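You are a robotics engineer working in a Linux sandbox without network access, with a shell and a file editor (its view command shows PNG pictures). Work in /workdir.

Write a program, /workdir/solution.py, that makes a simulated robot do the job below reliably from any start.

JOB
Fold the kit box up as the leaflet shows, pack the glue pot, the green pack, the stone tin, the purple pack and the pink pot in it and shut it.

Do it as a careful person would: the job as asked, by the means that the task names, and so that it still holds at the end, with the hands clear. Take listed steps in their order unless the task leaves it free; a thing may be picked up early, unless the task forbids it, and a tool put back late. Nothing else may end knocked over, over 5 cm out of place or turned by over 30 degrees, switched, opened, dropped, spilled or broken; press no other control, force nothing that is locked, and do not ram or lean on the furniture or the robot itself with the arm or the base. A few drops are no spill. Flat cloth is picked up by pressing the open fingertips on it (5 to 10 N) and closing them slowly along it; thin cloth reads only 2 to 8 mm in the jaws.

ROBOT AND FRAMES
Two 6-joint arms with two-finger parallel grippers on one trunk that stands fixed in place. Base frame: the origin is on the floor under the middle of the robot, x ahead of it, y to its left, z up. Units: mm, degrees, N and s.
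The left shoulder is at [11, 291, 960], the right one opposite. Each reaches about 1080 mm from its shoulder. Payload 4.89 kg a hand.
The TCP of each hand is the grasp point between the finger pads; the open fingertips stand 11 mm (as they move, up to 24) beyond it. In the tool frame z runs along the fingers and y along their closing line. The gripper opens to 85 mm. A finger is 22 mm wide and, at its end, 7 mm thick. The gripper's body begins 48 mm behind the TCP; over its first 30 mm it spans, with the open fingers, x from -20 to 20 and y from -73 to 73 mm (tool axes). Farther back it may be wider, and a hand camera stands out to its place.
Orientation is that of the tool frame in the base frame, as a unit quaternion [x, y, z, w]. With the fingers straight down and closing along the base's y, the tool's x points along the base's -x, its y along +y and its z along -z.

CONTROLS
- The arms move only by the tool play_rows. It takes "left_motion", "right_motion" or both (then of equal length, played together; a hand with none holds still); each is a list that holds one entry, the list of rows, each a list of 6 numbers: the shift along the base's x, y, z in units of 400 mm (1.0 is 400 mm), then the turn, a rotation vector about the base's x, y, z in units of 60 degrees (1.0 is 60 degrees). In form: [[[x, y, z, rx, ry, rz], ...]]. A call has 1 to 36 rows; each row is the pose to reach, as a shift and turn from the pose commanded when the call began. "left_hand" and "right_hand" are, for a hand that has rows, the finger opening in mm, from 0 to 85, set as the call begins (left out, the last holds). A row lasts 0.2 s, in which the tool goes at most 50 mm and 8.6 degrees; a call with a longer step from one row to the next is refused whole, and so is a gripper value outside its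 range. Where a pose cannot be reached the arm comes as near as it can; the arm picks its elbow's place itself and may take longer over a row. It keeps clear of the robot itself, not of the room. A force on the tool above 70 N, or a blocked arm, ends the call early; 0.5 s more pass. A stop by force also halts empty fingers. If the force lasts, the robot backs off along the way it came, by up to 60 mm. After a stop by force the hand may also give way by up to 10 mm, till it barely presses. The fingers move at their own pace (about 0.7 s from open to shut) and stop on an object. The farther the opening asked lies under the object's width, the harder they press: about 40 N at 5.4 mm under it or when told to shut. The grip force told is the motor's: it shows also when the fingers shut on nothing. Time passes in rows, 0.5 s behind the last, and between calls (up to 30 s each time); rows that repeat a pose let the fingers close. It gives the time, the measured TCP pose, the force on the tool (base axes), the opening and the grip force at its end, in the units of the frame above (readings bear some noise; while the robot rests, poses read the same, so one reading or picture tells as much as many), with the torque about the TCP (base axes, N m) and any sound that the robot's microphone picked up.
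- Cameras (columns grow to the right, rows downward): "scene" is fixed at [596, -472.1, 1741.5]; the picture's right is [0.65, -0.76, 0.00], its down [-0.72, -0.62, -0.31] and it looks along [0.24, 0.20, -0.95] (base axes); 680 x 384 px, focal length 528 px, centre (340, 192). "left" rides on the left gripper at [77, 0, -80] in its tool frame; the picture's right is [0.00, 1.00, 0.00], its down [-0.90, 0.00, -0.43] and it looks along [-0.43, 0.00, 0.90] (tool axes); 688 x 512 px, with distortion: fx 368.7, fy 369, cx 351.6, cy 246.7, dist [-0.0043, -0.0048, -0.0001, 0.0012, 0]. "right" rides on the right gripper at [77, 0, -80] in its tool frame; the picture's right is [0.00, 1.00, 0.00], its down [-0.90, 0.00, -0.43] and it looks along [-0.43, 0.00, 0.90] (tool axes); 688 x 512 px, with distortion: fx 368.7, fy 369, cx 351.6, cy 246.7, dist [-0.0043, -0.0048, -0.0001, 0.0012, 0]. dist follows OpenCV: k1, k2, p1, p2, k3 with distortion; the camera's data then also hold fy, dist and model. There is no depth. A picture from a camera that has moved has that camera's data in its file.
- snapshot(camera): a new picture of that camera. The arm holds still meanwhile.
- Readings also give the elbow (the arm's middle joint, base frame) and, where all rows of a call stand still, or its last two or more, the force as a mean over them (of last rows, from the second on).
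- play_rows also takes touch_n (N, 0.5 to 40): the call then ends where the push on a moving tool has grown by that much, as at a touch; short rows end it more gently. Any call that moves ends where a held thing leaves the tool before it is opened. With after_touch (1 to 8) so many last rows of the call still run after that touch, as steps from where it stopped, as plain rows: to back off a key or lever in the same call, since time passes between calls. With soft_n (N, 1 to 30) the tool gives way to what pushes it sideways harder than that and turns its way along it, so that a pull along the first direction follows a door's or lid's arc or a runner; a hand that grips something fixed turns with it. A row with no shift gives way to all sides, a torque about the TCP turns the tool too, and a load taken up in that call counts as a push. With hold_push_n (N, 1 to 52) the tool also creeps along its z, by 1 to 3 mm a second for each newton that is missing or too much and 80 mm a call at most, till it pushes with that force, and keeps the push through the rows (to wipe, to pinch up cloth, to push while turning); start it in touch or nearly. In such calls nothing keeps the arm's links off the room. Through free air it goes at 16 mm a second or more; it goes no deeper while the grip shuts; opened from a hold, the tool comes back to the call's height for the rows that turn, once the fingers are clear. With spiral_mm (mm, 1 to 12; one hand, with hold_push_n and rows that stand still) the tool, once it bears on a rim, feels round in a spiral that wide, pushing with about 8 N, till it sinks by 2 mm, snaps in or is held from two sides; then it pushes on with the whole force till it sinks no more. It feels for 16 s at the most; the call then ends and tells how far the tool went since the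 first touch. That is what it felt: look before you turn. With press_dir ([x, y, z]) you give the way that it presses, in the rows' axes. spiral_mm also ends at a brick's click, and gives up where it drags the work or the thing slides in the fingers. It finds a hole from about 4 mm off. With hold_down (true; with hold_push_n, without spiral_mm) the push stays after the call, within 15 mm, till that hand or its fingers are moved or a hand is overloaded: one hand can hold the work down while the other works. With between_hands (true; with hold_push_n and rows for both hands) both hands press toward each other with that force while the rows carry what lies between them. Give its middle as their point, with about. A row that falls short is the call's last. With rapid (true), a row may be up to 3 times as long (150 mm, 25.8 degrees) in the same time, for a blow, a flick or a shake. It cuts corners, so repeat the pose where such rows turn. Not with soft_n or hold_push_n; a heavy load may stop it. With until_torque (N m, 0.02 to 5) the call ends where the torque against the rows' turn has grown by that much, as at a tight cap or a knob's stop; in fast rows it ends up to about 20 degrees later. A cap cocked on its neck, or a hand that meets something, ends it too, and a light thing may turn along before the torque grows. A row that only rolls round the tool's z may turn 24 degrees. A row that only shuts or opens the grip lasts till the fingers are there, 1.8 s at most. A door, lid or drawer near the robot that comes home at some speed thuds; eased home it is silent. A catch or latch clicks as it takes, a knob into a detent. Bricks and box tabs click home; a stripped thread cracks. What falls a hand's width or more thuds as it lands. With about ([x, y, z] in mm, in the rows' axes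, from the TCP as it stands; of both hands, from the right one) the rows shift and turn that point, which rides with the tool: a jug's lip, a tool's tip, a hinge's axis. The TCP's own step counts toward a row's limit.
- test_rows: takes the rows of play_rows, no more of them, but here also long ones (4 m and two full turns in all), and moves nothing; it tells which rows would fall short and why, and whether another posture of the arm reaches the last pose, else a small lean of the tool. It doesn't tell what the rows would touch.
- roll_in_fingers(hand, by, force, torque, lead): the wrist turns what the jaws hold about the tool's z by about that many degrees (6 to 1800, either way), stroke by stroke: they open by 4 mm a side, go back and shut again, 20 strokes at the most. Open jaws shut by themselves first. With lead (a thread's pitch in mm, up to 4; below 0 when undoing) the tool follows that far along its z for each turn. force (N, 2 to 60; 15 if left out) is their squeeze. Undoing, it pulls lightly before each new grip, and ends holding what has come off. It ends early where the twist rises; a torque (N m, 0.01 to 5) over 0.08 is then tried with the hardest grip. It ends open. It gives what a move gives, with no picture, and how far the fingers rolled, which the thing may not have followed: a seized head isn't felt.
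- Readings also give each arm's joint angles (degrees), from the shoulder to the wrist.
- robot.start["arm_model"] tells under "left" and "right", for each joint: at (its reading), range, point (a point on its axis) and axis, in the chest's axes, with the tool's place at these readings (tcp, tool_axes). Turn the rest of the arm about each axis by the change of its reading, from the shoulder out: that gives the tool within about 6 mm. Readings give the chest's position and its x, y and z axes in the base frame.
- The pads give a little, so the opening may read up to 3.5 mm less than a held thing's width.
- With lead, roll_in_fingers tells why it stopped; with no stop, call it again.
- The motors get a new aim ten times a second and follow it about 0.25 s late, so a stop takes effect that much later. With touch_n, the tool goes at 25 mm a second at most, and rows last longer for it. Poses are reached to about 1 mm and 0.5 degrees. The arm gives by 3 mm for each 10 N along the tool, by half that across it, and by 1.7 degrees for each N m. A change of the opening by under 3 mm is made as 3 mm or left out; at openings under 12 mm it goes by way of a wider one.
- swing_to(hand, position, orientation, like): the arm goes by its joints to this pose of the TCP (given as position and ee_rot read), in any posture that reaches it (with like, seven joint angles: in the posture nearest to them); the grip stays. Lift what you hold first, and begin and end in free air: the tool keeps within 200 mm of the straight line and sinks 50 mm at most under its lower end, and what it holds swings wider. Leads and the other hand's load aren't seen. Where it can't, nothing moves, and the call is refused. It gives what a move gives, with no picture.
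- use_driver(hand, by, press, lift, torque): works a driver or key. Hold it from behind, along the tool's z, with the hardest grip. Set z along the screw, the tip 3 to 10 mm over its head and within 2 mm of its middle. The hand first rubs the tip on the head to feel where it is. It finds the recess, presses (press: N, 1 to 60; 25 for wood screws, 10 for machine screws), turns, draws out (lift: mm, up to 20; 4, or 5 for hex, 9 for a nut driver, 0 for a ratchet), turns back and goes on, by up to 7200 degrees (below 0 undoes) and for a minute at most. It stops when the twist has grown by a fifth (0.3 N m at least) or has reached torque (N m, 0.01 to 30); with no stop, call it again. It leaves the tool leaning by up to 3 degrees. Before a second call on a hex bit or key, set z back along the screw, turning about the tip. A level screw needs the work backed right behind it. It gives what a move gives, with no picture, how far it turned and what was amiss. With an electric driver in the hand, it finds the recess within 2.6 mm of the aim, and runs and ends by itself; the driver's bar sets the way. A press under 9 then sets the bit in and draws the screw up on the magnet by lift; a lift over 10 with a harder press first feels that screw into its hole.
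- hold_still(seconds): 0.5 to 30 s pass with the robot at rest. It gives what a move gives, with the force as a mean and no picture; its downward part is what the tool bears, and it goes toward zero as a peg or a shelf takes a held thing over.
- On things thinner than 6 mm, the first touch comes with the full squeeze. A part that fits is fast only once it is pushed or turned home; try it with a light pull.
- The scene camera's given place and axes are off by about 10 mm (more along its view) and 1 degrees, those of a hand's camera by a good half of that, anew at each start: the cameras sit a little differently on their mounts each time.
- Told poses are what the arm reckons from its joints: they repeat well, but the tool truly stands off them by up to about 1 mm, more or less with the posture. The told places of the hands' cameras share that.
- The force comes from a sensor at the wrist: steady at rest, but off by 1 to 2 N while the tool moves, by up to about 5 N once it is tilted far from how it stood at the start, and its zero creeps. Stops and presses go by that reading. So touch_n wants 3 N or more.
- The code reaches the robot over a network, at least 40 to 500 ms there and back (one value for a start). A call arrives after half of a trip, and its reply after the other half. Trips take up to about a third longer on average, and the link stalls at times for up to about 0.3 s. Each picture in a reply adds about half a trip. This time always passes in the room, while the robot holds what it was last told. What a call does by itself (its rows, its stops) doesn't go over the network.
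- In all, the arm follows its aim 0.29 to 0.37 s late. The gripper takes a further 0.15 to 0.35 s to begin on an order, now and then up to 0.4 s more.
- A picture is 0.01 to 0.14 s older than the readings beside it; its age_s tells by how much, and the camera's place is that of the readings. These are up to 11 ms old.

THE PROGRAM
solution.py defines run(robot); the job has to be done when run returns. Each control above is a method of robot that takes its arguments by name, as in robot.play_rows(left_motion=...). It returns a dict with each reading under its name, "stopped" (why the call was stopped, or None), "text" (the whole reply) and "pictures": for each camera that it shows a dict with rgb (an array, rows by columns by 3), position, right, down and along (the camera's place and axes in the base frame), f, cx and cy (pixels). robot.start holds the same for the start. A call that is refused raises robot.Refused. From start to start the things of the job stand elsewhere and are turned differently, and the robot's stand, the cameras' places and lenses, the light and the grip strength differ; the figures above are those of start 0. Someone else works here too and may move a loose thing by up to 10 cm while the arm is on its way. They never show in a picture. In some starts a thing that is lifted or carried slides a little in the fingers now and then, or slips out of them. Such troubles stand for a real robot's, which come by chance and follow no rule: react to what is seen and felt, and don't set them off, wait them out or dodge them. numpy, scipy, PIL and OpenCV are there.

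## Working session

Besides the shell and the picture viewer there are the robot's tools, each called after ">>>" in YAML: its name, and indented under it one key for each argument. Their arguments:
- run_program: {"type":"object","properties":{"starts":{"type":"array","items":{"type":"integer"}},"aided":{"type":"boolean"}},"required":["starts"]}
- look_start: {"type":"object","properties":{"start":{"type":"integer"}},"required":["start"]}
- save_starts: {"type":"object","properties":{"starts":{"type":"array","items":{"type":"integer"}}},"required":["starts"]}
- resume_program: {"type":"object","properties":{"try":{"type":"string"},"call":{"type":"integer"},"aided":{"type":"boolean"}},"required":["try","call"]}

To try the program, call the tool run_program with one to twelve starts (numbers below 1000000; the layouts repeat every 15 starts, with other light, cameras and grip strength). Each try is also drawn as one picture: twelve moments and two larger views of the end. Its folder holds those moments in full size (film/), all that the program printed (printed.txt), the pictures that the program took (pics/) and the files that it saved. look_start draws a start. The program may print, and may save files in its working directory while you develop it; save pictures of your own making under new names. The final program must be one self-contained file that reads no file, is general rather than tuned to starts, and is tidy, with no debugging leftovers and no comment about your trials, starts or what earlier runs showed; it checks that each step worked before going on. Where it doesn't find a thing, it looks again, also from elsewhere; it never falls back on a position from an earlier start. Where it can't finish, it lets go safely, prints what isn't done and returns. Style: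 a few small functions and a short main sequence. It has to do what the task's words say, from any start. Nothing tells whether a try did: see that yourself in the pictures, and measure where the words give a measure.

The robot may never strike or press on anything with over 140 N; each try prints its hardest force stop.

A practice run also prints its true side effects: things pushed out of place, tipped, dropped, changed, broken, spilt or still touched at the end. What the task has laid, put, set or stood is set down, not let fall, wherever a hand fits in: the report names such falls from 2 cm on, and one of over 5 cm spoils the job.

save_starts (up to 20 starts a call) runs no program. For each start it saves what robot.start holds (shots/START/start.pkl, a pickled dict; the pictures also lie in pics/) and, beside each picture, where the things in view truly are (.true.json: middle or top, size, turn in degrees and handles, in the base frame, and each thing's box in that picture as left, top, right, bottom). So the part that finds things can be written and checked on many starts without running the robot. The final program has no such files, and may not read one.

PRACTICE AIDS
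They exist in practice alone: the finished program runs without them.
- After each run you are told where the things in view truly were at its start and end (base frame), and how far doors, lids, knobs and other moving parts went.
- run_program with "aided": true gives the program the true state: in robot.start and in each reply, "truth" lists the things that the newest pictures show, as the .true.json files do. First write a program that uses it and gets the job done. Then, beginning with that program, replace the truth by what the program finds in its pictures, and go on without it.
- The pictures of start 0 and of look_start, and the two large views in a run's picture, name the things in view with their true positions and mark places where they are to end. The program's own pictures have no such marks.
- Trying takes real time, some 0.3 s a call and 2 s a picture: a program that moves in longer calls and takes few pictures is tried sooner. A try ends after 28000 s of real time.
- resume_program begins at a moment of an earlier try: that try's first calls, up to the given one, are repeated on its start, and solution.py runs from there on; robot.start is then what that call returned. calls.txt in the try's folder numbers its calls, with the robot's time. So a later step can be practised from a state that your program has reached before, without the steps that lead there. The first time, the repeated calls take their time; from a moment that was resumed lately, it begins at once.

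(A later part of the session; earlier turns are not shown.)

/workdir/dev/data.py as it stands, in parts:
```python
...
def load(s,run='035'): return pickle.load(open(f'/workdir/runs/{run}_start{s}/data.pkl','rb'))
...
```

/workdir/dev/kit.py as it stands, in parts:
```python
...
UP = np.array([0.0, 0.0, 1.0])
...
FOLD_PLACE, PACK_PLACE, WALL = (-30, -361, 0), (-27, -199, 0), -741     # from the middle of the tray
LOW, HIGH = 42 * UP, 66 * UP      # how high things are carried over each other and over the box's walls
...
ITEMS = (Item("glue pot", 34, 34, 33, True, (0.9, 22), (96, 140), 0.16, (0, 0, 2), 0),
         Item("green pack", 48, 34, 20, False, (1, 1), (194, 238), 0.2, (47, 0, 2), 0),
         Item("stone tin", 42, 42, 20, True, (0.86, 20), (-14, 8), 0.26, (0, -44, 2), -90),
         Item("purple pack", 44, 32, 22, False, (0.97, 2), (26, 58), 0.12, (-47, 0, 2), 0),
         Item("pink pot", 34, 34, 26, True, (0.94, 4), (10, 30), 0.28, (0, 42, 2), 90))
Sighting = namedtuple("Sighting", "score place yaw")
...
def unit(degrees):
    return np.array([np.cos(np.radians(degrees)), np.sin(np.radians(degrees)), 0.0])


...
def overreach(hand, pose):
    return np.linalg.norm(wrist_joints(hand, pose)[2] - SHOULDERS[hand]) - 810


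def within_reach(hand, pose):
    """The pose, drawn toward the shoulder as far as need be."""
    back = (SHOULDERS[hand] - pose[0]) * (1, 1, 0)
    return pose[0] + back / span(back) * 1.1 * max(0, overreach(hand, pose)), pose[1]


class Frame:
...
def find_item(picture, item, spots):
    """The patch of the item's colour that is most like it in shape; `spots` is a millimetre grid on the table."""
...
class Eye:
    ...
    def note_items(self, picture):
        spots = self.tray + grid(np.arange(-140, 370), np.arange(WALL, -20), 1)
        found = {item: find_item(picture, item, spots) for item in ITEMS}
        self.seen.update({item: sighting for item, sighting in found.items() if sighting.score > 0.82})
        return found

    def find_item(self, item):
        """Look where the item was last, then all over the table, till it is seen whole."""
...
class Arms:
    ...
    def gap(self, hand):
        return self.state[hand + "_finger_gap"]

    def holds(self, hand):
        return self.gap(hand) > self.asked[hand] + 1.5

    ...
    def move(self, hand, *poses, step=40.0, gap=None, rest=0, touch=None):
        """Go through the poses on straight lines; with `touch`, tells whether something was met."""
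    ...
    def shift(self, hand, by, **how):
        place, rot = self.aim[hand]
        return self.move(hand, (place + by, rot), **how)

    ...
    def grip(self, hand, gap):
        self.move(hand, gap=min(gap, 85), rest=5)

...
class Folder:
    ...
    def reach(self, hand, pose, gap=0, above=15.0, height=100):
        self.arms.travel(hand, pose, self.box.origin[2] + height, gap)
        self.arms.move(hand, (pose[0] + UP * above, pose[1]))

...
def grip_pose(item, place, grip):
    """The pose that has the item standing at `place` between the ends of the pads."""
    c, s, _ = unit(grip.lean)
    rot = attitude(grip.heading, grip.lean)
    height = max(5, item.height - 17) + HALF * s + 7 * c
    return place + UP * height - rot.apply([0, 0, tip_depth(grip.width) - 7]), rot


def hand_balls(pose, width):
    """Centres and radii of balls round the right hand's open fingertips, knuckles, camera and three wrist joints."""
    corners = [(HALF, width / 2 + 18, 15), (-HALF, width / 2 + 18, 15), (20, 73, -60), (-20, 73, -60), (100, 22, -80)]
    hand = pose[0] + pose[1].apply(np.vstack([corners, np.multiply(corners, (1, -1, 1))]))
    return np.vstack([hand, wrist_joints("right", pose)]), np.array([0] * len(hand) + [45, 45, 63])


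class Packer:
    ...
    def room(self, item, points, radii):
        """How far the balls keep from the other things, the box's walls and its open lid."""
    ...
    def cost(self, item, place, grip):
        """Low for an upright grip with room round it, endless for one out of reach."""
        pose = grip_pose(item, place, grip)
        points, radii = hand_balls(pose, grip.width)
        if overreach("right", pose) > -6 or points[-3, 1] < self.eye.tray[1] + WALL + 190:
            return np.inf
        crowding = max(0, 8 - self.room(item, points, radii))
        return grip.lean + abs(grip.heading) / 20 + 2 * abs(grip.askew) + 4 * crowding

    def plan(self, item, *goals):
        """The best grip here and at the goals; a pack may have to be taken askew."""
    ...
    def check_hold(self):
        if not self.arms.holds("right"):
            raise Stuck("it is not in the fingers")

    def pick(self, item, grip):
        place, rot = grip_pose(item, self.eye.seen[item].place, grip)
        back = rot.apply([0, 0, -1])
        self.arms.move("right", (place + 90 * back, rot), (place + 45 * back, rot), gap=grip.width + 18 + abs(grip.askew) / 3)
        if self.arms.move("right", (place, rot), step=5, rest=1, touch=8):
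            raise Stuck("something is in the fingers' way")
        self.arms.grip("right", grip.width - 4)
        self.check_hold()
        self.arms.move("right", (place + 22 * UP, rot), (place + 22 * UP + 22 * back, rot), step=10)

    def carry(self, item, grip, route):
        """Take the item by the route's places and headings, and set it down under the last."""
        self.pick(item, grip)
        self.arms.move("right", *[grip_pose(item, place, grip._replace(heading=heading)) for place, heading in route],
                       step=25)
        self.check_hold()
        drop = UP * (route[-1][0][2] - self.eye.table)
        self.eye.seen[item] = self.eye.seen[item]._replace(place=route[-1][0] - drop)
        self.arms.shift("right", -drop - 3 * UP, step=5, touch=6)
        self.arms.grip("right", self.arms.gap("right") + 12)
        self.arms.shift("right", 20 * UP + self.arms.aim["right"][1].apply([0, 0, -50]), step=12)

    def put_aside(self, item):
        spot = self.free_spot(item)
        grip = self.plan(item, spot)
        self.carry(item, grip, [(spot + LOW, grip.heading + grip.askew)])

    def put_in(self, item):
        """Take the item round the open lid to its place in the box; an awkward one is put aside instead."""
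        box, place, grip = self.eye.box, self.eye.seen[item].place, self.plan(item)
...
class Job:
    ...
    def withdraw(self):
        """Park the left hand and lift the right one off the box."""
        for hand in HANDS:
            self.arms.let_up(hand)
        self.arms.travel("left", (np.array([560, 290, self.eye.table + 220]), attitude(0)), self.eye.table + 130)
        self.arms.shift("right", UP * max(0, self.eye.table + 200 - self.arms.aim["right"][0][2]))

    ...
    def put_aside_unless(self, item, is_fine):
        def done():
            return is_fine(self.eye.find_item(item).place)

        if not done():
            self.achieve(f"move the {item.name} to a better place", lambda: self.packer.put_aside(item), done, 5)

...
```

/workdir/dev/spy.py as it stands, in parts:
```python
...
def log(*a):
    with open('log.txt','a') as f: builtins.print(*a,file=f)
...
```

```bash
cd /workdir/runs; for d in 03[5-8]_start*; do echo "== $d: $(grep -c Trouble $d/log.txt)"; grep -h -B7 -A7 "Trouble" $d/log.txt | grep "ITEM\|Trouble" | cut -c1-130; done 2>/dev/null | head -120; cat 038_start44/printed.txt; ls 038_start44
```

```text
== 035_start15: 0
== 035_start17: 0
== 035_start18: 0
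== 035_start19: 0
== 035_start20: 0
== 035_start23: 0
== 035_start25: 0
== 035_start29: 0
== 036_start30: 6
ITEM glue pot 0.92 [975.7 -87.9 740.6] 0 err ('[-0.3 0.1]', 6.0, 756.0, 0)
## Trouble in the step 'move the glue pot to a better place': it is not in the fingers
ITEM glue pot 0.92 [988.4 -14.5 740.6] 0 err ('[-0.6 0.5]', 13.0, 756.0, 0)
ITEM purple pack 0.94 [1006.4 -446.4 740.6] 88 err ('[-0.6 0.6]', 0.0, 751.0, 0)
## Trouble in the step 'move the purple pack to a better place': it is not in the fingers
ITEM purple pack 0.94 [1006.4 -446.1 740.6] 88 err ('[-0.6 0.9]', 1.0, 751.0, 0)
## Trouble in the step 'move the purple pack to a better place': it is not in the fingers
ITEM purple pack 0.94 [1006.9 -445.9 740.6] 88 err ('[-0.1 0.1]', 1.0, 751.0, 0)
## Trouble in the step 'move the purple pack to a better place': it is not in the fingers
ITEM purple pack 0.94 [1006.6 -446.0 740.6] 86 err ('[-0.4 1.0]', 0.0, 751.0, 0)
## Trouble in the step 'move the purple pack to a better place': it is not in the fingers
ITEM purple pack 0.94 [1007.3 -445.5 740.6] 86 err ('[-0.7 0.5]', 1.0, 751.0, 0)
## Trouble in the step 'move the purple pack to a better place': it is not in the fingers
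ITEM purple pack 0.94 [1006.5 -445.9 740.6] 86 err ('[-0.5 1.1]', 1.0, 751.0, 0)
== 036_start31: 2
## Trouble in the step 'move the stone tin to a better place': it is not in the fingers
ITEM stone tin 0.97 [909.3 -132.1 741.6] 0 err ('[0.3 0.9]', 58.0, 750.0, 0)
## Trouble in the step 'fold the front ears in': left hand out of reach, approached as far as the arm can
== 036_start32: 1
## Trouble in the step 'fold the front ears in': left hand out of reach, approached as far as the arm can
== 036_start33: 1
## Trouble in the step 'fold the front ears in': left hand out of reach, approached as far as the arm can
== 036_start34: 1
## Trouble in the step 'fold the front ears in': left hand out of reach, approached as far as the arm can
== 036_start35: 2
ITEM pink pot 0.92 [948.2 -468.8 742.6] 0 err ('[1.2 1.2]', -86.0, 753.0, 0)
## Trouble in the step 'move the pink pot to a better place': it is not in the fingers
ITEM pink pot 0.92 [894.4 -447.9 742.6] 0 err ('[1.4 0.1]', -86.0, 753.0, 0)
## Trouble in the step 'fold the front ears in': left hand out of reach, approached as far as the arm can
== 036_start40: 0
== 036_start44: 1
## Trouble in the step 'raise the near side': left hand out of reach, approached as far as the arm can
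== 037_start30: 2
## Trouble in the step 'fold the far wing': the box is not to be seen
## Trouble in the step 'raise the back wall': the box is not to be seen
== 037_start31: 2
## Trouble in the step 'fold the lid's flap': the box is not to be seen
## Trouble in the step 'fold the lid's flap': the finger does not catch the flap's edge
== 037_start32: 0
== 037_start33: 2
## Trouble in the step 'fold the near wing': the box is not to be seen
## Trouble in the step 'raise the back wall': the box is not to be seen
== 037_start34: 3
## Trouble in the step 'fold the far wing': the box is not to be seen
## Trouble in the step 'fold the far wing': the box is not to be seen
## Trouble in the step 'fold the far wing': the box is not to be seen
== 037_start35: 3
## Trouble in the step 'fold the far wing': the box is not to be seen
## Trouble in the step 'raise the back wall': the box is not to be seen
## Trouble in the step 'raise the back wall': the box is not to be seen
== 037_start40: 4
ITEM purple pack 0.94 [974.4 -107.5 741.5] 6 err ('[-0.6 -0.5]', 1.0, 751.0, 0)
## Trouble in the step 'move the purple pack to a better place': it is not in the fingers
ITEM purple pack 0.93 [1043.8 -83.5 741.5] 4 err ('[-1.2 0.5]', 1.0, 751.0, 0)
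## Trouble in the step 'fold the lid's flap': the box is not to be seen
## Trouble in the step 'fold the lid's flap': the box is not to be seen
## Trouble in the step 'fold the lid's flap': the box is not to be seen
== 037_start44: 6
## Trouble in the step 'raise the front wall': the finger does not catch the flap's edge
## Trouble in the step 'fold the far wing': the box is not to be seen
## Trouble in the step 'fold the far wing': the box is not to be seen
## Trouble in the step 'fold the near wing': the box is not to be seen
## Trouble in the step 'fold the near wing': the box is not to be seen
## Trouble in the step 'fold the near wing': the box is not to be seen
== 038_start30: 1
ITEM pink pot 0.91 [1002.9 -385.0 741.3] 0 err ('[-0.1 1.0]', -84.0, 753.0, 0)
## Trouble in the step 'pack the pink pot': it is not in the fingers
== 038_start32: 0
== 038_start35: 2
## Trouble in the step 'pack the glue pot': it is not in the fingers
## Trouble in the step 'pack the purple pack': it is not in the fingers
== 038_start36: 1
ITEM stone tin 0.91 [916.4 -326.2 741.5] 0 err ('[-0.6 -0.2]', -79.0, 750.0, 0)
## Trouble in the step 'pack the stone tin': it is not in the fingers
== 038_start38: 0
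== 038_start39: 2
ITEM purple pack 0.94 [976.2 -321.3 741.7] -82 err ('[-0.8 -1.3]', 0.0, 751.0, 0)
## Trouble in the step 'pack the purple pack': it is not in the fingers
## Trouble in the step 'pack the purple pack': it is not in the fingers
== 038_start41: 0
== 038_start42: 1
## Trouble in the step 'pack the pink pot': it is not in the fingers
== 038_start43: 0
== 038_start44: 1
ITEM glue pot 0.94 [1013.7 -113.0 743.7] 0 err ('[1.7 -1.0]', 71.0, 756.0, 0)
## Trouble in the step 'move the glue pot to a better place': it is not in the fingers
ITEM glue pot 0.92 [1067.2 -31.8 743.7] 0 err ('[1.2 -0.8]', 69.0, 756.0, 0)
Trouble in the step 'move the glue pot to a better place': it is not in the fingers
Not done: move the glue pot to a better place (the glue pot is out of reach), and all that follows it.
cal.pkl
calls.txt
film
film.png
log.txt
pics
printed.txt
solution.py
```

```bash
cd /workdir/runs; for d in 038_start35 038_start39 038_start42; do echo "== $d"; grep -h -B9 -A12 "Trouble" $d/log.txt | cut -c1-170 | grep -v "L\[" ; done 2>/dev/null | head -150; grep -h "left the tool" */log.txt | cut -c1-200 | head -20
```

```text
== 038_start35
370 944s R[888.2 -158.7 1015.1] F[0.1 0.1 0.1] g85/0   | LS=89 LB=85 BW=36 FL=62 RW=96 LW=97 @702,-49,741,1,t0
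ITEM glue pot 0.94 [980.5 -157.9 742.8] 0 err ('[0.5 1.1]', -75.0, 756.0, 0)
PLAN glue pot Grip(heading=0, lean=12, width=34, askew=0) []
372 947s R[968.4 -157.5 828.3] F[0.1 -0.9 0.6] g52/0   | LS=89 LF=90 LB=85 BW=36 FL=62 LW=97 @702,-49,741,1,t0
373 950s R[977.8 -157.3 783.6] F[0.3 -0.8 0.7] g52/0   | LS=89 LF=90 LB=85 BW=36 LW=97 @702,-49,741,1,t0
374 952s R[977.8 -157.4 783.6] F[-0.1 -0.4 0.8] g34/21   | 
375 954s R[974.6 -157.7 822.0] F[0.3 -0.3 0.0] g30/0 stopped in row 6 (right hand): the held thing left the tool;  | LS=89 LF=90 LB=85 BW=36 FL=62 LW=97 @702,-49,741,1,t0
376 955s R[972.2 -157.8 826.7] F[-0.2 -0.9 0.1] g30/0   | 
377 959s R[698.0 -48.6 850.7] F[0.7 -0.6 0.3] g30/0   | RS=89 LS=89 RF=90 LF=90 RB=85 LB=85 FW=90 WT=85 IW=94 @702,-49,741,1,t0
## Trouble in the step 'pack the glue pot': it is not in the fingers
378 961s R[698.2 -48.5 850.8] F[0.7 -1.0 0.3] g46/0   | 
379 963s R[687.8 -48.2 919.5] F[0.2 -0.7 -0.2] g46/0   | 
381 965s R[687.6 -48.2 941.7] F[-0.2 -0.6 0.6] g46/0   | 
382 967s R[686.7 10.6 1024.9] F[-0.1 -1.4 0.5] g85/0   | RS=89 LS=89 RF=90 LF=90 RB=85 FW=90 WT=85 IW=94 @702,-49,741,1,t0
BOX 116 [701.9 -48.5 1.0] err [-0.1 0.1 0.1] share 0.99
384 970s R[887.5 -158.5 1014.8] F[0.0 -0.6 0.4] g85/0   | LS=89 LB=85 BW=36 FL=62 RW=96 LW=97 @702,-49,741,1,t0
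ITEM glue pot 0.94 [981.3 -160.8 742.8] 0 err ('[0.3 1.2]', -78.0, 756.0, 0)
PLAN glue pot Grip(heading=0, lean=12, width=34, askew=0) []
386 973s R[968.8 -160.8 827.4] F[0.0 -0.9 0.5] g52/0   | LS=89 LF=90 LB=85 BW=36 FL=62 LW=97 @702,-49,741,1,t0
387 976s R[977.9 -160.4 783.2] F[0.1 -0.5 0.4] g52/0   | LS=89 LF=90 LB=85 BW=36 LW=97 @702,-49,741,1,t0
388 978s R[977.9 -160.3 783.3] F[-0.2 -0.4 0.6] g33/17   | 
--
438 1078s R[896.9 -335.2 1025.2] F[0.0 -0.2 0.6] g85/0   | RF=90 WT=85 FL=62 RW=96 LW=97 @702,-49,741,1,t0
ITEM purple pack 0.94 [953.3 -335.0 742.8] -60 err ('[1.3 1.0]', 1.0, 751.0, 0)
PLAN purple pack Grip(heading=30, lean=0, width=44, askew=0) []
440 1081s R[952.6 -335.1 814.8] F[-0.2 -0.7 0.9] g62/0   | RF=90 LB=85 BW=36 FL=62 LW=97 @702,-49,741,1,t0
441 1084s R[952.7 -334.9 769.6] F[0.2 -1.1 1.0] g62/0   | LS=89 LB=85 BW=36 FL=62 LW=97 @702,-49,741,1,t0
442 1086s R[952.7 -334.9 769.9] F[0.3 -1.0 1.2] g44/12   | 
443 1088s R[952.5 -334.9 814.1] F[0.0 -0.7 0.0] g44/12   | 
444 1092s R[806.9 -105.2 834.9] F[0.1 -1.4 0.6] g40/0 stopped in row 15 (right hand): the held thing left the tool  | LS=89 LF=90 RB=85 LB=85 WT=85 IW=94 BW=36 LW=97 @702
445 1094s R[654.2 -49.1 836.5] F[0.2 -0.7 0.6] g40/0   | RS=89 RF=90 LF=90 RB=85 LB=85 FW=90 WT=85 IW=94 BW=36 @702,-49,741,1,t0
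## Trouble in the step 'pack the purple pack': it is not in the fingers
446 1097s R[654.5 -49.3 836.4] F[-0.1 -0.8 0.8] g56/0   | 
447 1099s R[654.0 -49.2 907.1] F[-0.4 -1.0 0.4] g56/0   | 
449 1101s R[654.5 -49.1 941.9] F[-0.5 -0.6 0.0] g56/0   | RS=89 RF=90 LF=90 RB=85 FW=90 WT=85 IW=94 BW=36 RW=96 @702,-49,741,1,t0
450 1103s R[686.4 10.6 1025.6] F[-0.1 -1.3 0.9] g85/0   | RS=89 LS=89 RF=90 LF=90 RB=85 FW=90 WT=85 IW=94 @702,-49,741,1,t0
BOX 116 [701.8 -48.6 1.0] err [-0.3 0.1 0.0] share 1.00
452 1106s R[896.9 -335.7 1025.9] F[-0.2 0.1 0.7] g85/0   | RF=90 WT=85 FL=62 RW=96 LW=97 @702,-49,741,1,t0
ITEM purple pack 0.94 [860.8 -125.8 742.8] -66 err ('[0.8 0.2]', -2.0, 751.0, 0)
PLAN purple pack Grip(heading=-66, lean=0, width=32, askew=0) []
454 1110s R[860.4 -124.9 816.3] F[-0.5 -0.5 0.6] g50/0   | LS=89 LF=90 RB=85 LB=85 WT=85 IW=94 BW=36 LW=97 @702,-49,741,1,t0
455 1113s R[860.6 -125.6 771.0] F[0.4 -0.4 0.9] g50/0   | 
456 1115s R[860.6 -125.6 771.0] F[0.1 -0.4 1.2] g32/12   | 
== 038_start39
## Done: pack the stone tin
436 1073s R[685.0 9.1 1024.1] F[-0.6 0.6 0.2] g85/0   | RS=89 LS=89 RF=90 LF=90 RB=85 FW=90 WT=84 IW=95 @701,-50,741,1,t0
BOX 116 [700.1 -49.8 1.1] err [-0.8 -0.2 -0.0] share 0.95
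438 1077s R[905.4 -321.3 1021.2] F[-0.4 1.0 1.1] g85/0   | RF=90 LB=85 WT=84 FL=63 LW=96 @701,-50,741,1,t0
ITEM purple pack 0.94 [976.2 -321.3 741.7] -82 err ('[-0.8 -1.3]', 0.0, 751.0, 0)
PLAN purple pack Grip(heading=8, lean=3, width=44, askew=0) []
440 1080s R[972.7 -321.5 814.5] F[-0.2 0.7 0.7] g63/0   | LS=89 LB=85 BW=36 FL=63 LW=96 @701,-50,741,1,t0
441 1083s R[975.4 -321.0 769.5] F[-0.4 1.1 0.6] g63/0   | 
442 1085s R[975.4 -321.0 769.5] F[-0.3 1.1 0.8] g40/0   | 
## Trouble in the step 'pack the purple pack': it is not in the fingers
443 1088s R[975.4 -321.0 769.5] F[-0.6 1.1 0.8] g56/0   | 
444 1090s R[972.9 -321.8 839.2] F[-0.2 0.9 0.3] g56/0   | RF=90 LB=85 BW=36 FL=63 LW=96 @701,-50,741,1,t0
446 1092s R[955.1 -323.7 940.5] F[-0.4 0.8 0.3] g56/0   | RF=90 LB=85 WT=84 FL=63 LW=96 @701,-50,741,1,t0
447 1096s R[684.8 8.8 1024.6] F[-0.7 0.9 0.3] g85/0   | RS=89 LS=89 RF=90 LF=90 RB=85 FW=90 WT=84 IW=95 @701,-50,741,1,t0
BOX 116 [699.9 -49.7 1.1] err [-1.0 -0.1 -0.0] share 0.98
449 1099s R[904.7 -322.2 1020.9] F[-0.6 0.9 0.5] g85/0   | RF=90 LB=85 WT=84 FL=63 LW=96 @701,-50,741,1,t0
ITEM purple pack 0.94 [1025.4 -264.7 741.7] -86 err ('[-1.6 -0.7]', -1.0, 751.0, 0)
PLAN purple pack Grip(heading=4, lean=18, width=44, askew=0) []
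451 1102s R[1006.5 -266.1 813.9] F[-0.1 0.7 0.6] g63/0   | LS=89 LB=85 BW=36 FL=63 LW=96 @701,-50,741,1,t0
452 1105s R[1020.7 -265.6 771.0] F[-0.4 0.9 1.1] g63/0   | LS=89 RF=90 LB=85 FL=63 LW=96 @701,-50,741,1,t0
453 1107s R[1020.7 -265.6 771.1] F[-0.2 0.7 1.4] g44/7   | 
454 1109s R[1013.8 -266.1 813.9] F[0.1 0.8 0.4] g44/7   | 
455 1111s R[955.0 -185.9 813.0] F[0.1 0.3 0.4] g40/0 stopped in row 5 (right hand): the held thing left the tool;  | LS=89 LF=90 LB=85 BW=36 FL=63 LW=96 @701,-50,741,1,t0
456 1115s R[647.6 -50.8 836.8] F[-0.2 0.4 0.6] g40/0   | RS=89 RF=90 LF=90 RB=85 LB=85 FW=90 WT=84 IW=95 BW=36 @701,-50,741,1,t0
## Trouble in the step 'pack the purple pack': it is not in the fingers
457 1117s R[647.9 -50.8 837.1] F[-0.1 0.3 0.7] g56/0   | 
458 1120s R[632.4 -50.3 904.9] F[0.3 0.5 0.5] g56/0   | RS=89 RF=90 LF=90 RB=85 FW=90 WT=84 IW=95 BW=36 RW=96 @701,-50,741,1,t0
460 1122s R[632.4 -50.8 941.0] F[-0.2 0.3 0.4] g56/0   | 
461 1124s R[684.6 9.3 1024.4] F[-1.1 0.9 0.1] g85/0   | RS=89 LS=89 RF=90 LF=90 RB=85 FW=90 WT=84 IW=95 @701,-50,741,1,t0
BOX 116 [700.0 -49.6 1.1] err [-0.9 0.1 0.0] share 0.97
463 1127s R[920.6 -265.0 1009.9] F[-0.1 0.6 0.8] g85/0   | RF=90 LB=85 WT=84 FL=63 LW=96 @701,-50,741,1,t0
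ITEM purple pack 0.94 [992.9 -230.5 741.7] -86 err ('[-1.1 -0.5]', 0.0, 751.0, 0)
PLAN purple pack Grip(heading=4, lean=12, width=44, askew=0) []
465 1131s R[980.4 -231.6 814.4] F[-0.5 0.6 0.9] g63/0   | LS=89 LB=85 BW=36 FL=63 LW=96 @701,-50,741,1,t0
466 1134s R[989.5 -230.8 770.3] F[0.0 0.8 1.0] g63/0   | 
467 1136s R[989.5 -230.7 770.4] F[0.2 0.7 1.2] g44/7   | 
== 038_start42
444 1075s R[918.7 -291.5 1013.0] F[-0.2 -0.4 1.2] g85/0   | RF=90 LB=85 WT=87 FL=63 LW=97 @701,-49,741,1,t0
ITEM pink pot 0.91 [1014.5 -290.8 741.4] 0 err ('[0.5 0.2]', -40.0, 753.0, 0)
PLAN pink pot Grip(heading=10, lean=12, width=34, askew=0) []
446 1078s R[1002.3 -292.6 819.7] F[-0.3 -0.1 1.0] g52/0   | LS=89 RF=90 LB=85 FL=63 LW=97 @701,-49,741,1,t0
447 1081s R[1011.2 -291.0 775.2] F[-0.5 0.2 0.4] g52/0   | 
448 1083s R[1011.3 -291.0 775.3] F[-0.1 0.2 0.6] g34/21   | 
449 1085s R[1006.8 -292.1 819.6] F[-0.6 0.1 0.3] g30/0 stopped in row 6 (right hand): the held thing left the tool;  | 
450 1086s R[1006.9 -291.9 818.6] F[-0.2 -0.6 0.7] g30/0   | 
451 1091s R[700.4 -10.0 842.3] F[0.4 -0.2 -0.4] g30/0   | RS=89 LS=89 RF=90 LF=90 RB=85 LB=85 FW=90 WT=87 IW=92 @701,-49,741,1,t0
## Trouble in the step 'pack the pink pot': it is not in the fingers
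452 1093s R[700.6 -10.2 842.3] F[0.1 -0.2 -0.3] g46/0   | 
453 1095s R[700.8 -20.6 911.1] F[-0.1 0.2 -0.3] g46/0   | 
455 1097s R[700.6 -20.6 940.6] F[0.5 -0.1 -0.7] g46/0   | 
456 1101s R[686.7 10.5 1024.2] F[0.8 -0.9 -1.9] g85/0   | RS=89 LS=89 RF=90 LF=90 RB=85 FW=90 WT=87 IW=92 @701,-49,741,1,t0
BOX 116 [700.9 -49.2 0.7] err [-0.4 -0.3 -0.1] share 0.98
458 1104s R[918.6 -291.1 1012.5] F[0.3 0.3 0.6] g85/0   | RF=90 LB=85 WT=87 FL=63 LW=97 @701,-49,741,1,t0
ITEM pink pot 0.91 [1036.8 -279.8 741.4] 0 err ('[-0.2 0.2]', -28.0, 753.0, 0)
PLAN pink pot Grip(heading=10, lean=18, width=34, askew=0) []
460 1107s R[1018.4 -282.3 819.1] F[-0.4 0.5 1.0] g52/0   | LS=89 RF=90 LB=85 FL=63 LW=97 @701,-49,741,1,t0
461 1110s R[1032.2 -280.2 775.0] F[0.0 0.1 1.1] g52/0   | LS=89 RF=90 LB=85 WT=87 LW=97 @701,-49,741,1,t0
462 1112s R[1032.3 -280.3 775.9] F[-0.4 0.2 1.4] g34/21   | 
7 12s R[695.1 -210.9 764.8] F[0.6 -0.4 -0.2] g69 stopped in row 4 (right hand): the held thing left the tool;  |  @698,-208,741,1,t0
51 287s L[686.6 -122.8 824.5] F[-0.5 1.2 0.5] g26 stopped in row 4 (left hand): the held thing left the tool;   | RS=74 RF=87 LF=87 RB=82 LB=82 FW=81 IW=38 @688,-201,741,1,t0
44 311s L[685.6 -122.9 811.0] F[-0.7 0.6 -0.5] g33 stopped in row 3 (left hand): the held thing left the tool;   | RS=83 RF=88 LF=88 RB=82 LB=82 FW=82 WT=4 IW=93 @688,-201,741,1,t0
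6 308s R[703.7 -254.3 768.1] F[0.5 2.9 4.7] g0 stopped in row 1 (left hand): the held thing left the tool;   | 
5 292s L[665.1 -140.8 779.4] F[-0.6 -1.3 0.0] g25 stopped in row 7 (left hand): the held thing left the tool;   | RS=87 RF=90 LF=90 RB=85 LB=84 FW=90 WT=32 IW=123 @703,-209,741,2,t0
8 297s L[665.6 -134.0 776.2] F[-1.0 -1.6 -0.1] g13 stopped in row 7 (left hand): the held thing left the tool;   | RS=88 RF=90 LF=90 RB=85 LB=84 FW=90 WT=51 IW=123 @703,-209,741,2,t0
14 305s R[774.1 -131.8 817.1] F[1.2 1.2 3.5] g0 stopped in row 5 (left hand): the held thing left the tool;  heard: click, click  | RS=89 LS=89 RF=90 LF=90 RB=85 LB=84 FW=90 WT=85 IW=96 @703,-210,741,
26 326s R[703.2 -158.7 758.1] F[0.5 0.9 2.6] g70 stopped in row 9 (right hand): the held thing left the tool;  | RS=89 LS=89 RF=90 LF=90 RB=85 LB=84 FW=90 WT=83 IW=96 @704,-167,741,1,t0
5 326s R[704.0 -161.8 758.0] F[-0.3 0.6 1.9] g70 stopped in row 9 (right hand): the held thing left the tool;  | RS=89 LS=89 RF=90 LF=90 RB=85 LB=84 FW=90 WT=83 IW=96 @704,-167,741,1,t0
5 327s R[704.0 -154.0 758.1] F[0.5 0.3 2.2] g70 stopped in row 10 (right hand): the held thing left the tool  | RS=89 LS=89 RB=85 LB=84 FW=90 WT=83 IW=96 @704,-162,741,2,t0
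68 612s R[988.8 -415.2 778.2] F[-1.1 -0.1 3.4] g30 stopped in row 4 (right hand): the held thing left the tool; WALL-2 | 
32 64s R[958.6 -110.1 839.3] F[0.1 -0.2 -0.7] g30 stopped in row 10 (right hand): the held thing left the tool  | 
554 1468s L[653.4 -136.9 776.5] F[-0.3 2.2 0.1] g8/14 stopped in row 7 (left hand): the held thing left the tool;   | RS=88 RF=90 LF=90 RB=84 LB=83 FW=90 WT=55 IW=124 @693,-212,741,4,t0
252 621s L[668.8 -143.5 778.9] F[0.9 0.4 0.8] g19/4 stopped in row 1 (left hand): the held thing left the tool;   | RS=87 RF=90 LF=90 RB=85 LB=84 FW=90 WT=38 IW=125 @706,-214,741,3,t0
253 623s L[667.0 -143.1 778.4] F[1.5 0.5 2.1] g18/2 stopped in row 6 (left hand): the held thing left the tool;   | RS=87 RF=90 LF=90 RB=85 LB=84 FW=90 WT=40 IW=124 @706,-214,741,3,t0
255 627s L[667.0 -139.0 775.4] F[1.0 -1.4 1.7] g10/3 stopped in row 7 (left hand): the held thing left the tool;   | RS=88 RF=90 LF=90 RB=85 LB=84 FW=90 WT=53 IW=123 @706,-214,741,3,t0
256 628s L[666.7 -138.9 775.6] F[1.5 -3.1 1.3] g10/2 stopped in row 1 (left hand): the held thing left the tool;   | RS=88 RF=90 LF=90 RB=85 LB=84 FW=90 WT=54 IW=123 @706,-214,741,3,t0
258 644s R[778.1 -134.7 817.6] F[-0.2 1.3 3.6] g0/15 stopped in row 7 (left hand): the held thing left the tool;  heard: click, click  | RS=89 LS=89 RF=90 LF=90 RB=84 LB=85 FW=90 WT=84 IW=96 @704,-212
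216 545s L[662.0 -190.4 778.0] F[-1.1 -2.4 0.4] g18/6 stopped in row 7 (left hand): the held thing left the tool;  WALL6 | RS=87 RF=90 LF=90 RB=84 LB=84 FW=90 WT=39 IW=126 @701,-262,741,1,t0
227 552s L[674.8 -143.2 783.2] F[-0.2 0.7 0.4] g28/9 stopped in row 3 (left hand): the held thing left the tool;   | RS=86 RF=90 LF=90 RB=84 LB=84 FW=90 WT=30 IW=119 @706,-213,741,-1,t0
```

```bash
cd /workdir/dev; python3 - <<'E'
s=open('kit.py').read()
def rep(a,b):
    global s
    assert s.count(a)==1,(s.count(a),a); s=s.replace(a,b)
rep('''        """Low for an upright grip with room round it, endless for one out of reach."""
        pose = grip_pose(item, place, grip)
        points, radii = hand_balls(pose, grip.width)
        if overreach("right", pose) > -6 or points[-3, 1] < self.eye.tray[1] + WALL + 190:
            return np.inf
        crowding = max(0, 8 - self.room(item, points, radii))
        return grip.lean + abs(grip.heading) / 20 + 2 * abs(grip.askew) + 4 * crowding
''','''        """Low for an upright grip within reach and with room round it, endless with the wrist at the room's wall."""
        pose = grip_pose(item, place, grip)
        points, radii = hand_balls(pose, grip.width)
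        if points[-3, 1] < self.eye.tray[1] + WALL + 190:
            return np.inf
        crowding, strain = max(0, 8 - self.room(item, points, radii)), max(0, 6 + overreach("right", pose))
        return grip.lean + abs(grip.heading) / 20 + 2 * abs(grip.askew) + 4 * crowding + 12 * strain
''')
rep('''    def pick(self, item, grip):
''','''    def grasp(self, item, grip):
''')
rep('''        self.arms.grip("right", grip.width - 4)
        self.check_hold()
        self.arms.move("right", (place + 22 * UP, rot), (place + 22 * UP + 22 * back, rot), step=10)
''','''        for gap in range(grip.width - 4, 14, -4):
            self.arms.grip("right", gap)
            if self.arms.holds("right"):
                break
        self.check_hold()

    def release(self):
        self.arms.grip("right", self.arms.gap("right") + 12)
        self.arms.shift("right", 20 * UP + self.arms.aim["right"][1].apply([0, 0, -50]), step=12)

    def draw_nearer(self, item, grip):
        """Take an item whose middle is out of reach by its near side, and draw it over the table."""
        self.grasp(item, grip)
        self.arms.shift("right", UP - 40 * unit(grip.heading), step=5, touch=8)
        self.release()
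''')
rep('''        self.pick(item, grip)
''','''        self.grasp(item, grip)
        place, rot = self.arms.aim["right"]
        self.arms.move("right", (place + 22 * UP, rot), (place + 22 * UP + rot.apply([0, 0, -22]), rot), step=10)
''')
rep('''        self.arms.shift("right", -drop - 3 * UP, step=5, touch=6)
        self.arms.grip("right", self.arms.gap("right") + 12)
        self.arms.shift("right", 20 * UP + self.arms.aim["right"][1].apply([0, 0, -50]), step=12)
''','''        self.arms.shift("right", -drop - 3 * UP, step=5, touch=6)
        self.release()
''')
rep('''        grip = self.plan(item, spot)
        self.carry(item, grip, [(spot + LOW, grip.heading + grip.askew)])
''','''        grip = self.plan(item, spot)
        if overreach("right", grip_pose(item, self.eye.seen[item].place, grip)) > 0:
            return self.draw_nearer(item, grip)
        self.carry(item, grip, [(spot + LOW, grip.heading + grip.askew)])
''')
rep('np.arange(-140, 370), np.arange(WALL, -20)','np.arange(-140, 420), np.arange(WALL, -20)')
open('kit.py','w').write(s)
E
cat > fartest.py <<'E'
import kit, pickle, numpy as np
from kit import *
from spy import log, f1
def body(r):
    j=Job(r); e=j.eye
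    e.tray,e.mount,e.table=pickle.load(open('/workdir/runs/038_start44/cal.pkl','rb'))
    e.box=Frame(*(e.tray+FOLD_PLACE),0); j.withdraw()
    it=ITEMS[0]; e.seen[it]=Sighting(1,np.array([1066,-31,e.table]),0)
    e.find_item(it); g=j.packer.plan(it)
    p=grip_pose(it,e.seen[it].place,g); log('over',overreach('right',p))
    p=within_reach('right',p)
    j.arms.move('right',(p[0]+p[1].apply([0,0,-60]),p[1]))
    a=j.arms.aim['right'][0]
    for d in (0,2,4,6,8,10,12):
        q=p[0]+d*unit(g.heading); t=r.r.test_rows(right_motion=[[[*((q-a)/400),0,0,0]]]); log(d,round(overreach('right',(q,p[1])),1),t['text'][:200])
    j.withdraw()
    j.put_aside_unless(it,lambda place: j.packer.plan(it).lean<=12)
E
cat > ../solution.py <<'E'
import sys; sys.path.insert(0,'/workdir/dev')
import devrun, fartest
def run(robot): devrun.run(robot, fartest.body)
E
tail -8 ../runs/038_start44/calls.txt | cut -c1-150; python3 dry.py 0 4 14
```

```text
50 127.0 s play_rows
51 129.2 s play_rows
52 130.5 s play_rows
53 132.1 s play_rows
54 133.9 s play_rows
55 134.2 s snapshot
56 136.2 s play_rows
57 137.4 s play_rows
0 338 []
4 340 [(('move the pink pot to a better place', 'clampright'), -4)]
14 297 [(('', 'wall'), 6)]
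```

>>> resume_program:
  try: "038_start44"
  call: 55
  aided: true

```text
start 44: the program ran to its end; ended at 199 s after 38 calls; force stops 0; side effects: none; picture: runs/039_start44/film.png
truly, at the start (base frame, mm): kit box middle [750.0, -212.0, 741.0], turned 147.0 degrees; glue pot middle [1012.0, -112.0, 756.0], turned -71.0 degrees; kit box inside top [749.0, -213.0, 742.0], turned 147.0 degrees; green pack middle [985.0, -199.0, 750.0], turned -19.0 degrees; stone tin middle [912.0, -374.0, 750.0], turned -151.0 degrees; purple pack middle [1000.0, -293.0, 751.0], turned 125.0 degrees; pink pot middle [1012.0, -427.0, 753.0], turned -122.0 degrees; kit box right lid wing middle [547.0, -333.0, 741.0], turned to 0.0 degrees (shut 90.0, open 0.0); kit box lid flap middle [581.0, -469.0, 741.0], turned to 0.0 degrees (shut 90.0, open 0.0); kit box right front ear middle [715.0, -61.0, 741.0], turned to -0.0 degrees (shut 90.0, open 0.0); kit box lid middle [635.0, -387.0, 741.0], turned to -0.0 degrees (shut 90.0, open 0.0); brown tray middle [730.0, 153.0, 751.0], turned -90.0 degrees; kit box right back ear middle [598.0, -239.0, 741.0], turned to 0.0 degrees (shut 90.0, open 0.0); kit box right side middle [656.0, -150.0, 741.0], turned to -0.0 degrees (shut 90.0, open 0.0); kit box back wall middle [691.0, -301.0, 741.0], turned to -0.0 degrees (shut 90.0, open 0.0); kit box left lid wing middle [718.0, -446.0, 741.0], turned to 0.0 degrees (shut 90.0, open 0.0)
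truly, at the end (base frame, mm): kit box middle [703.0, -212.0, 741.0], turned 178.0 degrees; glue pot middle [901.0, -136.0, 756.0], turned -69.0 degrees; kit box inside top [703.0, -213.0, 743.0], turned 178.0 degrees; green pack middle [985.0, -199.0, 750.0], turned -19.0 degrees; stone tin middle [912.0, -374.0, 750.0], turned -151.0 degrees; purple pack middle [1000.0, -293.0, 751.0], turned 125.0 degrees; pink pot middle [1012.0, -427.0, 753.0], turned -122.0 degrees; kit box left front ear middle [819.0, -109.0, 741.0], turned to 0.0 degrees (shut 90.0, open 0.0); ring stand middle [757.0, 296.0, 763.0], turned 0.0 degrees; kit box left side middle [815.0, -216.0, 741.0], turned to 0.0 degrees (shut 90.0, open 0.0); brown tray middle [730.0, 153.0, 751.0], turned -90.0 degrees; kit box front wall middle [707.0, -105.0, 741.0], turned to -0.0 degrees (shut 90.0, open 0.0); kit box wall top middle [708.0, -76.0, 741.0], turned to -0.0 degrees (shut 90.0, open 0.0); kit box inner wall middle [709.0, -47.0, 741.0], turned to 0.0 degrees (shut 90.0, open 0.0); kit box left back ear middle [811.0, -322.0, 741.0], turned to 0.0 degrees (shut 90.0, open 0.0); kit box back wall middle [699.0, -319.0, 741.0], turned to -0.0 degrees (shut 90.0, open 0.0)
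truly, parts that move: kit box right lid wing turns from 90 (shut) to 0 (open) degrees: 0 at the start, 0 to 0.1 on the way, 0.1 at the end; kit box lid flap turns from 90 (shut) to 0 (open) degrees: 0 at the start, 0 to 0 on the way, 0 at the end; kit box right front ear turns from 90 (shut) to 0 (open) degrees: -0 at the start, -0 to -0 on the way, 0 at the end; kit box lid turns from 90 (shut) to 0 (open) degrees: -0 at the start, -0 to -0 on the way, 0 at the end; kit box right back ear turns from 90 (shut) to 0 (open) degrees: 0 at the start, 0 to 0 on the way, 0 at the end; kit box right side turns from 90 (shut) to 0 (open) degrees: -0 at the start, -0 to -0 on the way, 0 at the end; kit box back wall turns from 90 (shut) to 0 (open) degrees: -0 at the start, -0 to -0 on the way, -0 at the end; kit box left lid wing turns from 90 (shut) to 0 (open) degrees: 0 at the start, 0 to 0.1 on the way, 0.1 at the end
Done: move the glue pot to a better place
```

```bash
cd /workdir/runs/039_start44; cut -c1-230 log.txt
```

```text
1 136s L[560.3 290.5 962.4] F[0.1 0.1 0.1] g0/30   |  @703,-212,741,-2,t0
2 137s R[894.8 -113.2 1006.0] F[1.1 0.5 -0.8] g85/0   | 
3 139s R[904.6 -30.4 982.3] F[0.8 -0.3 -1.1] g85/0   | 
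ITEM glue pot 0.93 [1068.8 -31.6 743.7] 0 err ('[2.8 -0.6]', 69.0, 756.0, 0)
PLAN glue pot Grip(heading=20, lean=45, width=34, askew=0) []
over 12.15657202300406
5 142s R[1005.8 -54.5 827.0] F[0.5 1.2 0.2] g85/0   | 
0 -1.3 every row is in reach
2 0.7 every row is in reach
4 2.7 every row is in reach
6 4.7 every row is in reach
8 6.7 every row is in reach
10 8.8 every row is in reach
12 10.8 right hand would fall short: row 1 (row 1: joint 3 at its end (1 is at the shoulder); short by 4.0 mm and 0.0 degrees; no clear posture reaches the last pose from here)
6 146s L[560.4 290.5 962.4] F[0.2 -0.4 0.3] g0/31   | 
7 147s R[1005.9 -54.2 942.3] F[-0.2 1.4 -0.9] g85/0   | 
8 149s R[907.0 -31.2 981.9] F[0.7 1.1 -1.3] g85/0   | 
ITEM glue pot 0.93 [1068.3 -31.7 743.7] 0 err ('[2.3 -0.7]', 69.0, 756.0, 0)
PLAN glue pot Grip(heading=20, lean=45, width=34, askew=0) []
PLAN glue pot Grip(heading=20, lean=45, width=34, askew=0) ['[903.0 -136.0 742.7]']
10 153s R[1028.0 -46.1 815.8] F[0.1 1.3 0.2] g52/0   | 
11 156s R[1046.4 -39.8 783.3] F[0.1 0.6 -0.8] g52/0   | 
12 159s R[1046.3 -39.7 783.4] F[0.2 0.7 -0.7] g34/17   | 
13 162s R[1008.6 -53.2 784.6] F[0.2 1.9 -0.6] g34/17   | 
14 164s R[1008.7 -53.1 784.8] F[0.2 1.8 -0.6] g46/0   | 
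15 167s R[975.3 -65.8 840.3] F[1.1 1.6 -0.1] g46/0   | 
16 168s L[560.3 290.5 962.4] F[0.5 -0.4 -0.1] g0/31   | 
17 170s R[975.3 -65.9 942.4] F[-0.2 1.0 -1.1] g46/0   | 
18 172s R[906.3 -31.2 982.3] F[0.4 0.1 -0.7] g85/0   | 
ITEM glue pot 0.93 [1031.5 -45.7 743.7] 0 err ('[2.5 -0.7]', 69.0, 756.0, 0)
PLAN glue pot Grip(heading=10, lean=36, width=34, askew=0) []
PLAN glue pot Grip(heading=10, lean=36, width=34, askew=0) ['[903.0 -136.0 742.7]']
20 176s R[996.5 -51.3 821.9] F[0.0 0.7 -0.3] g52/0   | 
21 179s R[1022.3 -46.6 784.5] F[0.3 1.2 0.0] g52/0   | 
22 181s R[1022.2 -46.5 784.8] F[0.2 1.3 0.2] g33/18   | 
23 183s R[1009.8 -49.2 824.4] F[-0.2 1.5 -0.9] g33/17   | 
24 186s R[893.5 -137.6 825.9] F[0.6 1.0 -1.0] g33/18   | 
25 189s R[894.0 -137.1 784.4] F[0.5 0.8 0.1] g33/18 stopped in row 10 (right hand): the force on the tool change  | 
26 191s R[894.0 -137.1 784.4] F[0.2 0.6 -0.5] g46/0   | 
27 194s R[865.1 -141.9 844.0] F[-0.3 1.1 -0.6] g46/0   | 
28 195s L[559.9 289.6 962.5] F[0.0 -0.2 0.0] g0/31   | 
29 196s R[864.7 -142.0 941.8] F[0.3 1.2 -0.4] g46/0   | 
30 198s R[851.4 -136.0 1026.7] F[1.2 0.7 -0.1] g85/0   | 
ITEM glue pot 0.94 [902.8 -136.6 743.7] 0 err ('[1.8 -0.6]', 69.0, 756.0, 0)
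PLAN glue pot Grip(heading=0, lean=0, width=34, askew=0) []
## Done: move the glue pot to a better place
END 198.4
```

```bash
cd /workdir; cp dev/kit.py dev/kit_v3.py; cp dev/kit.py solution.py; python3 -c "import solution"
```

```text
(no output)
```

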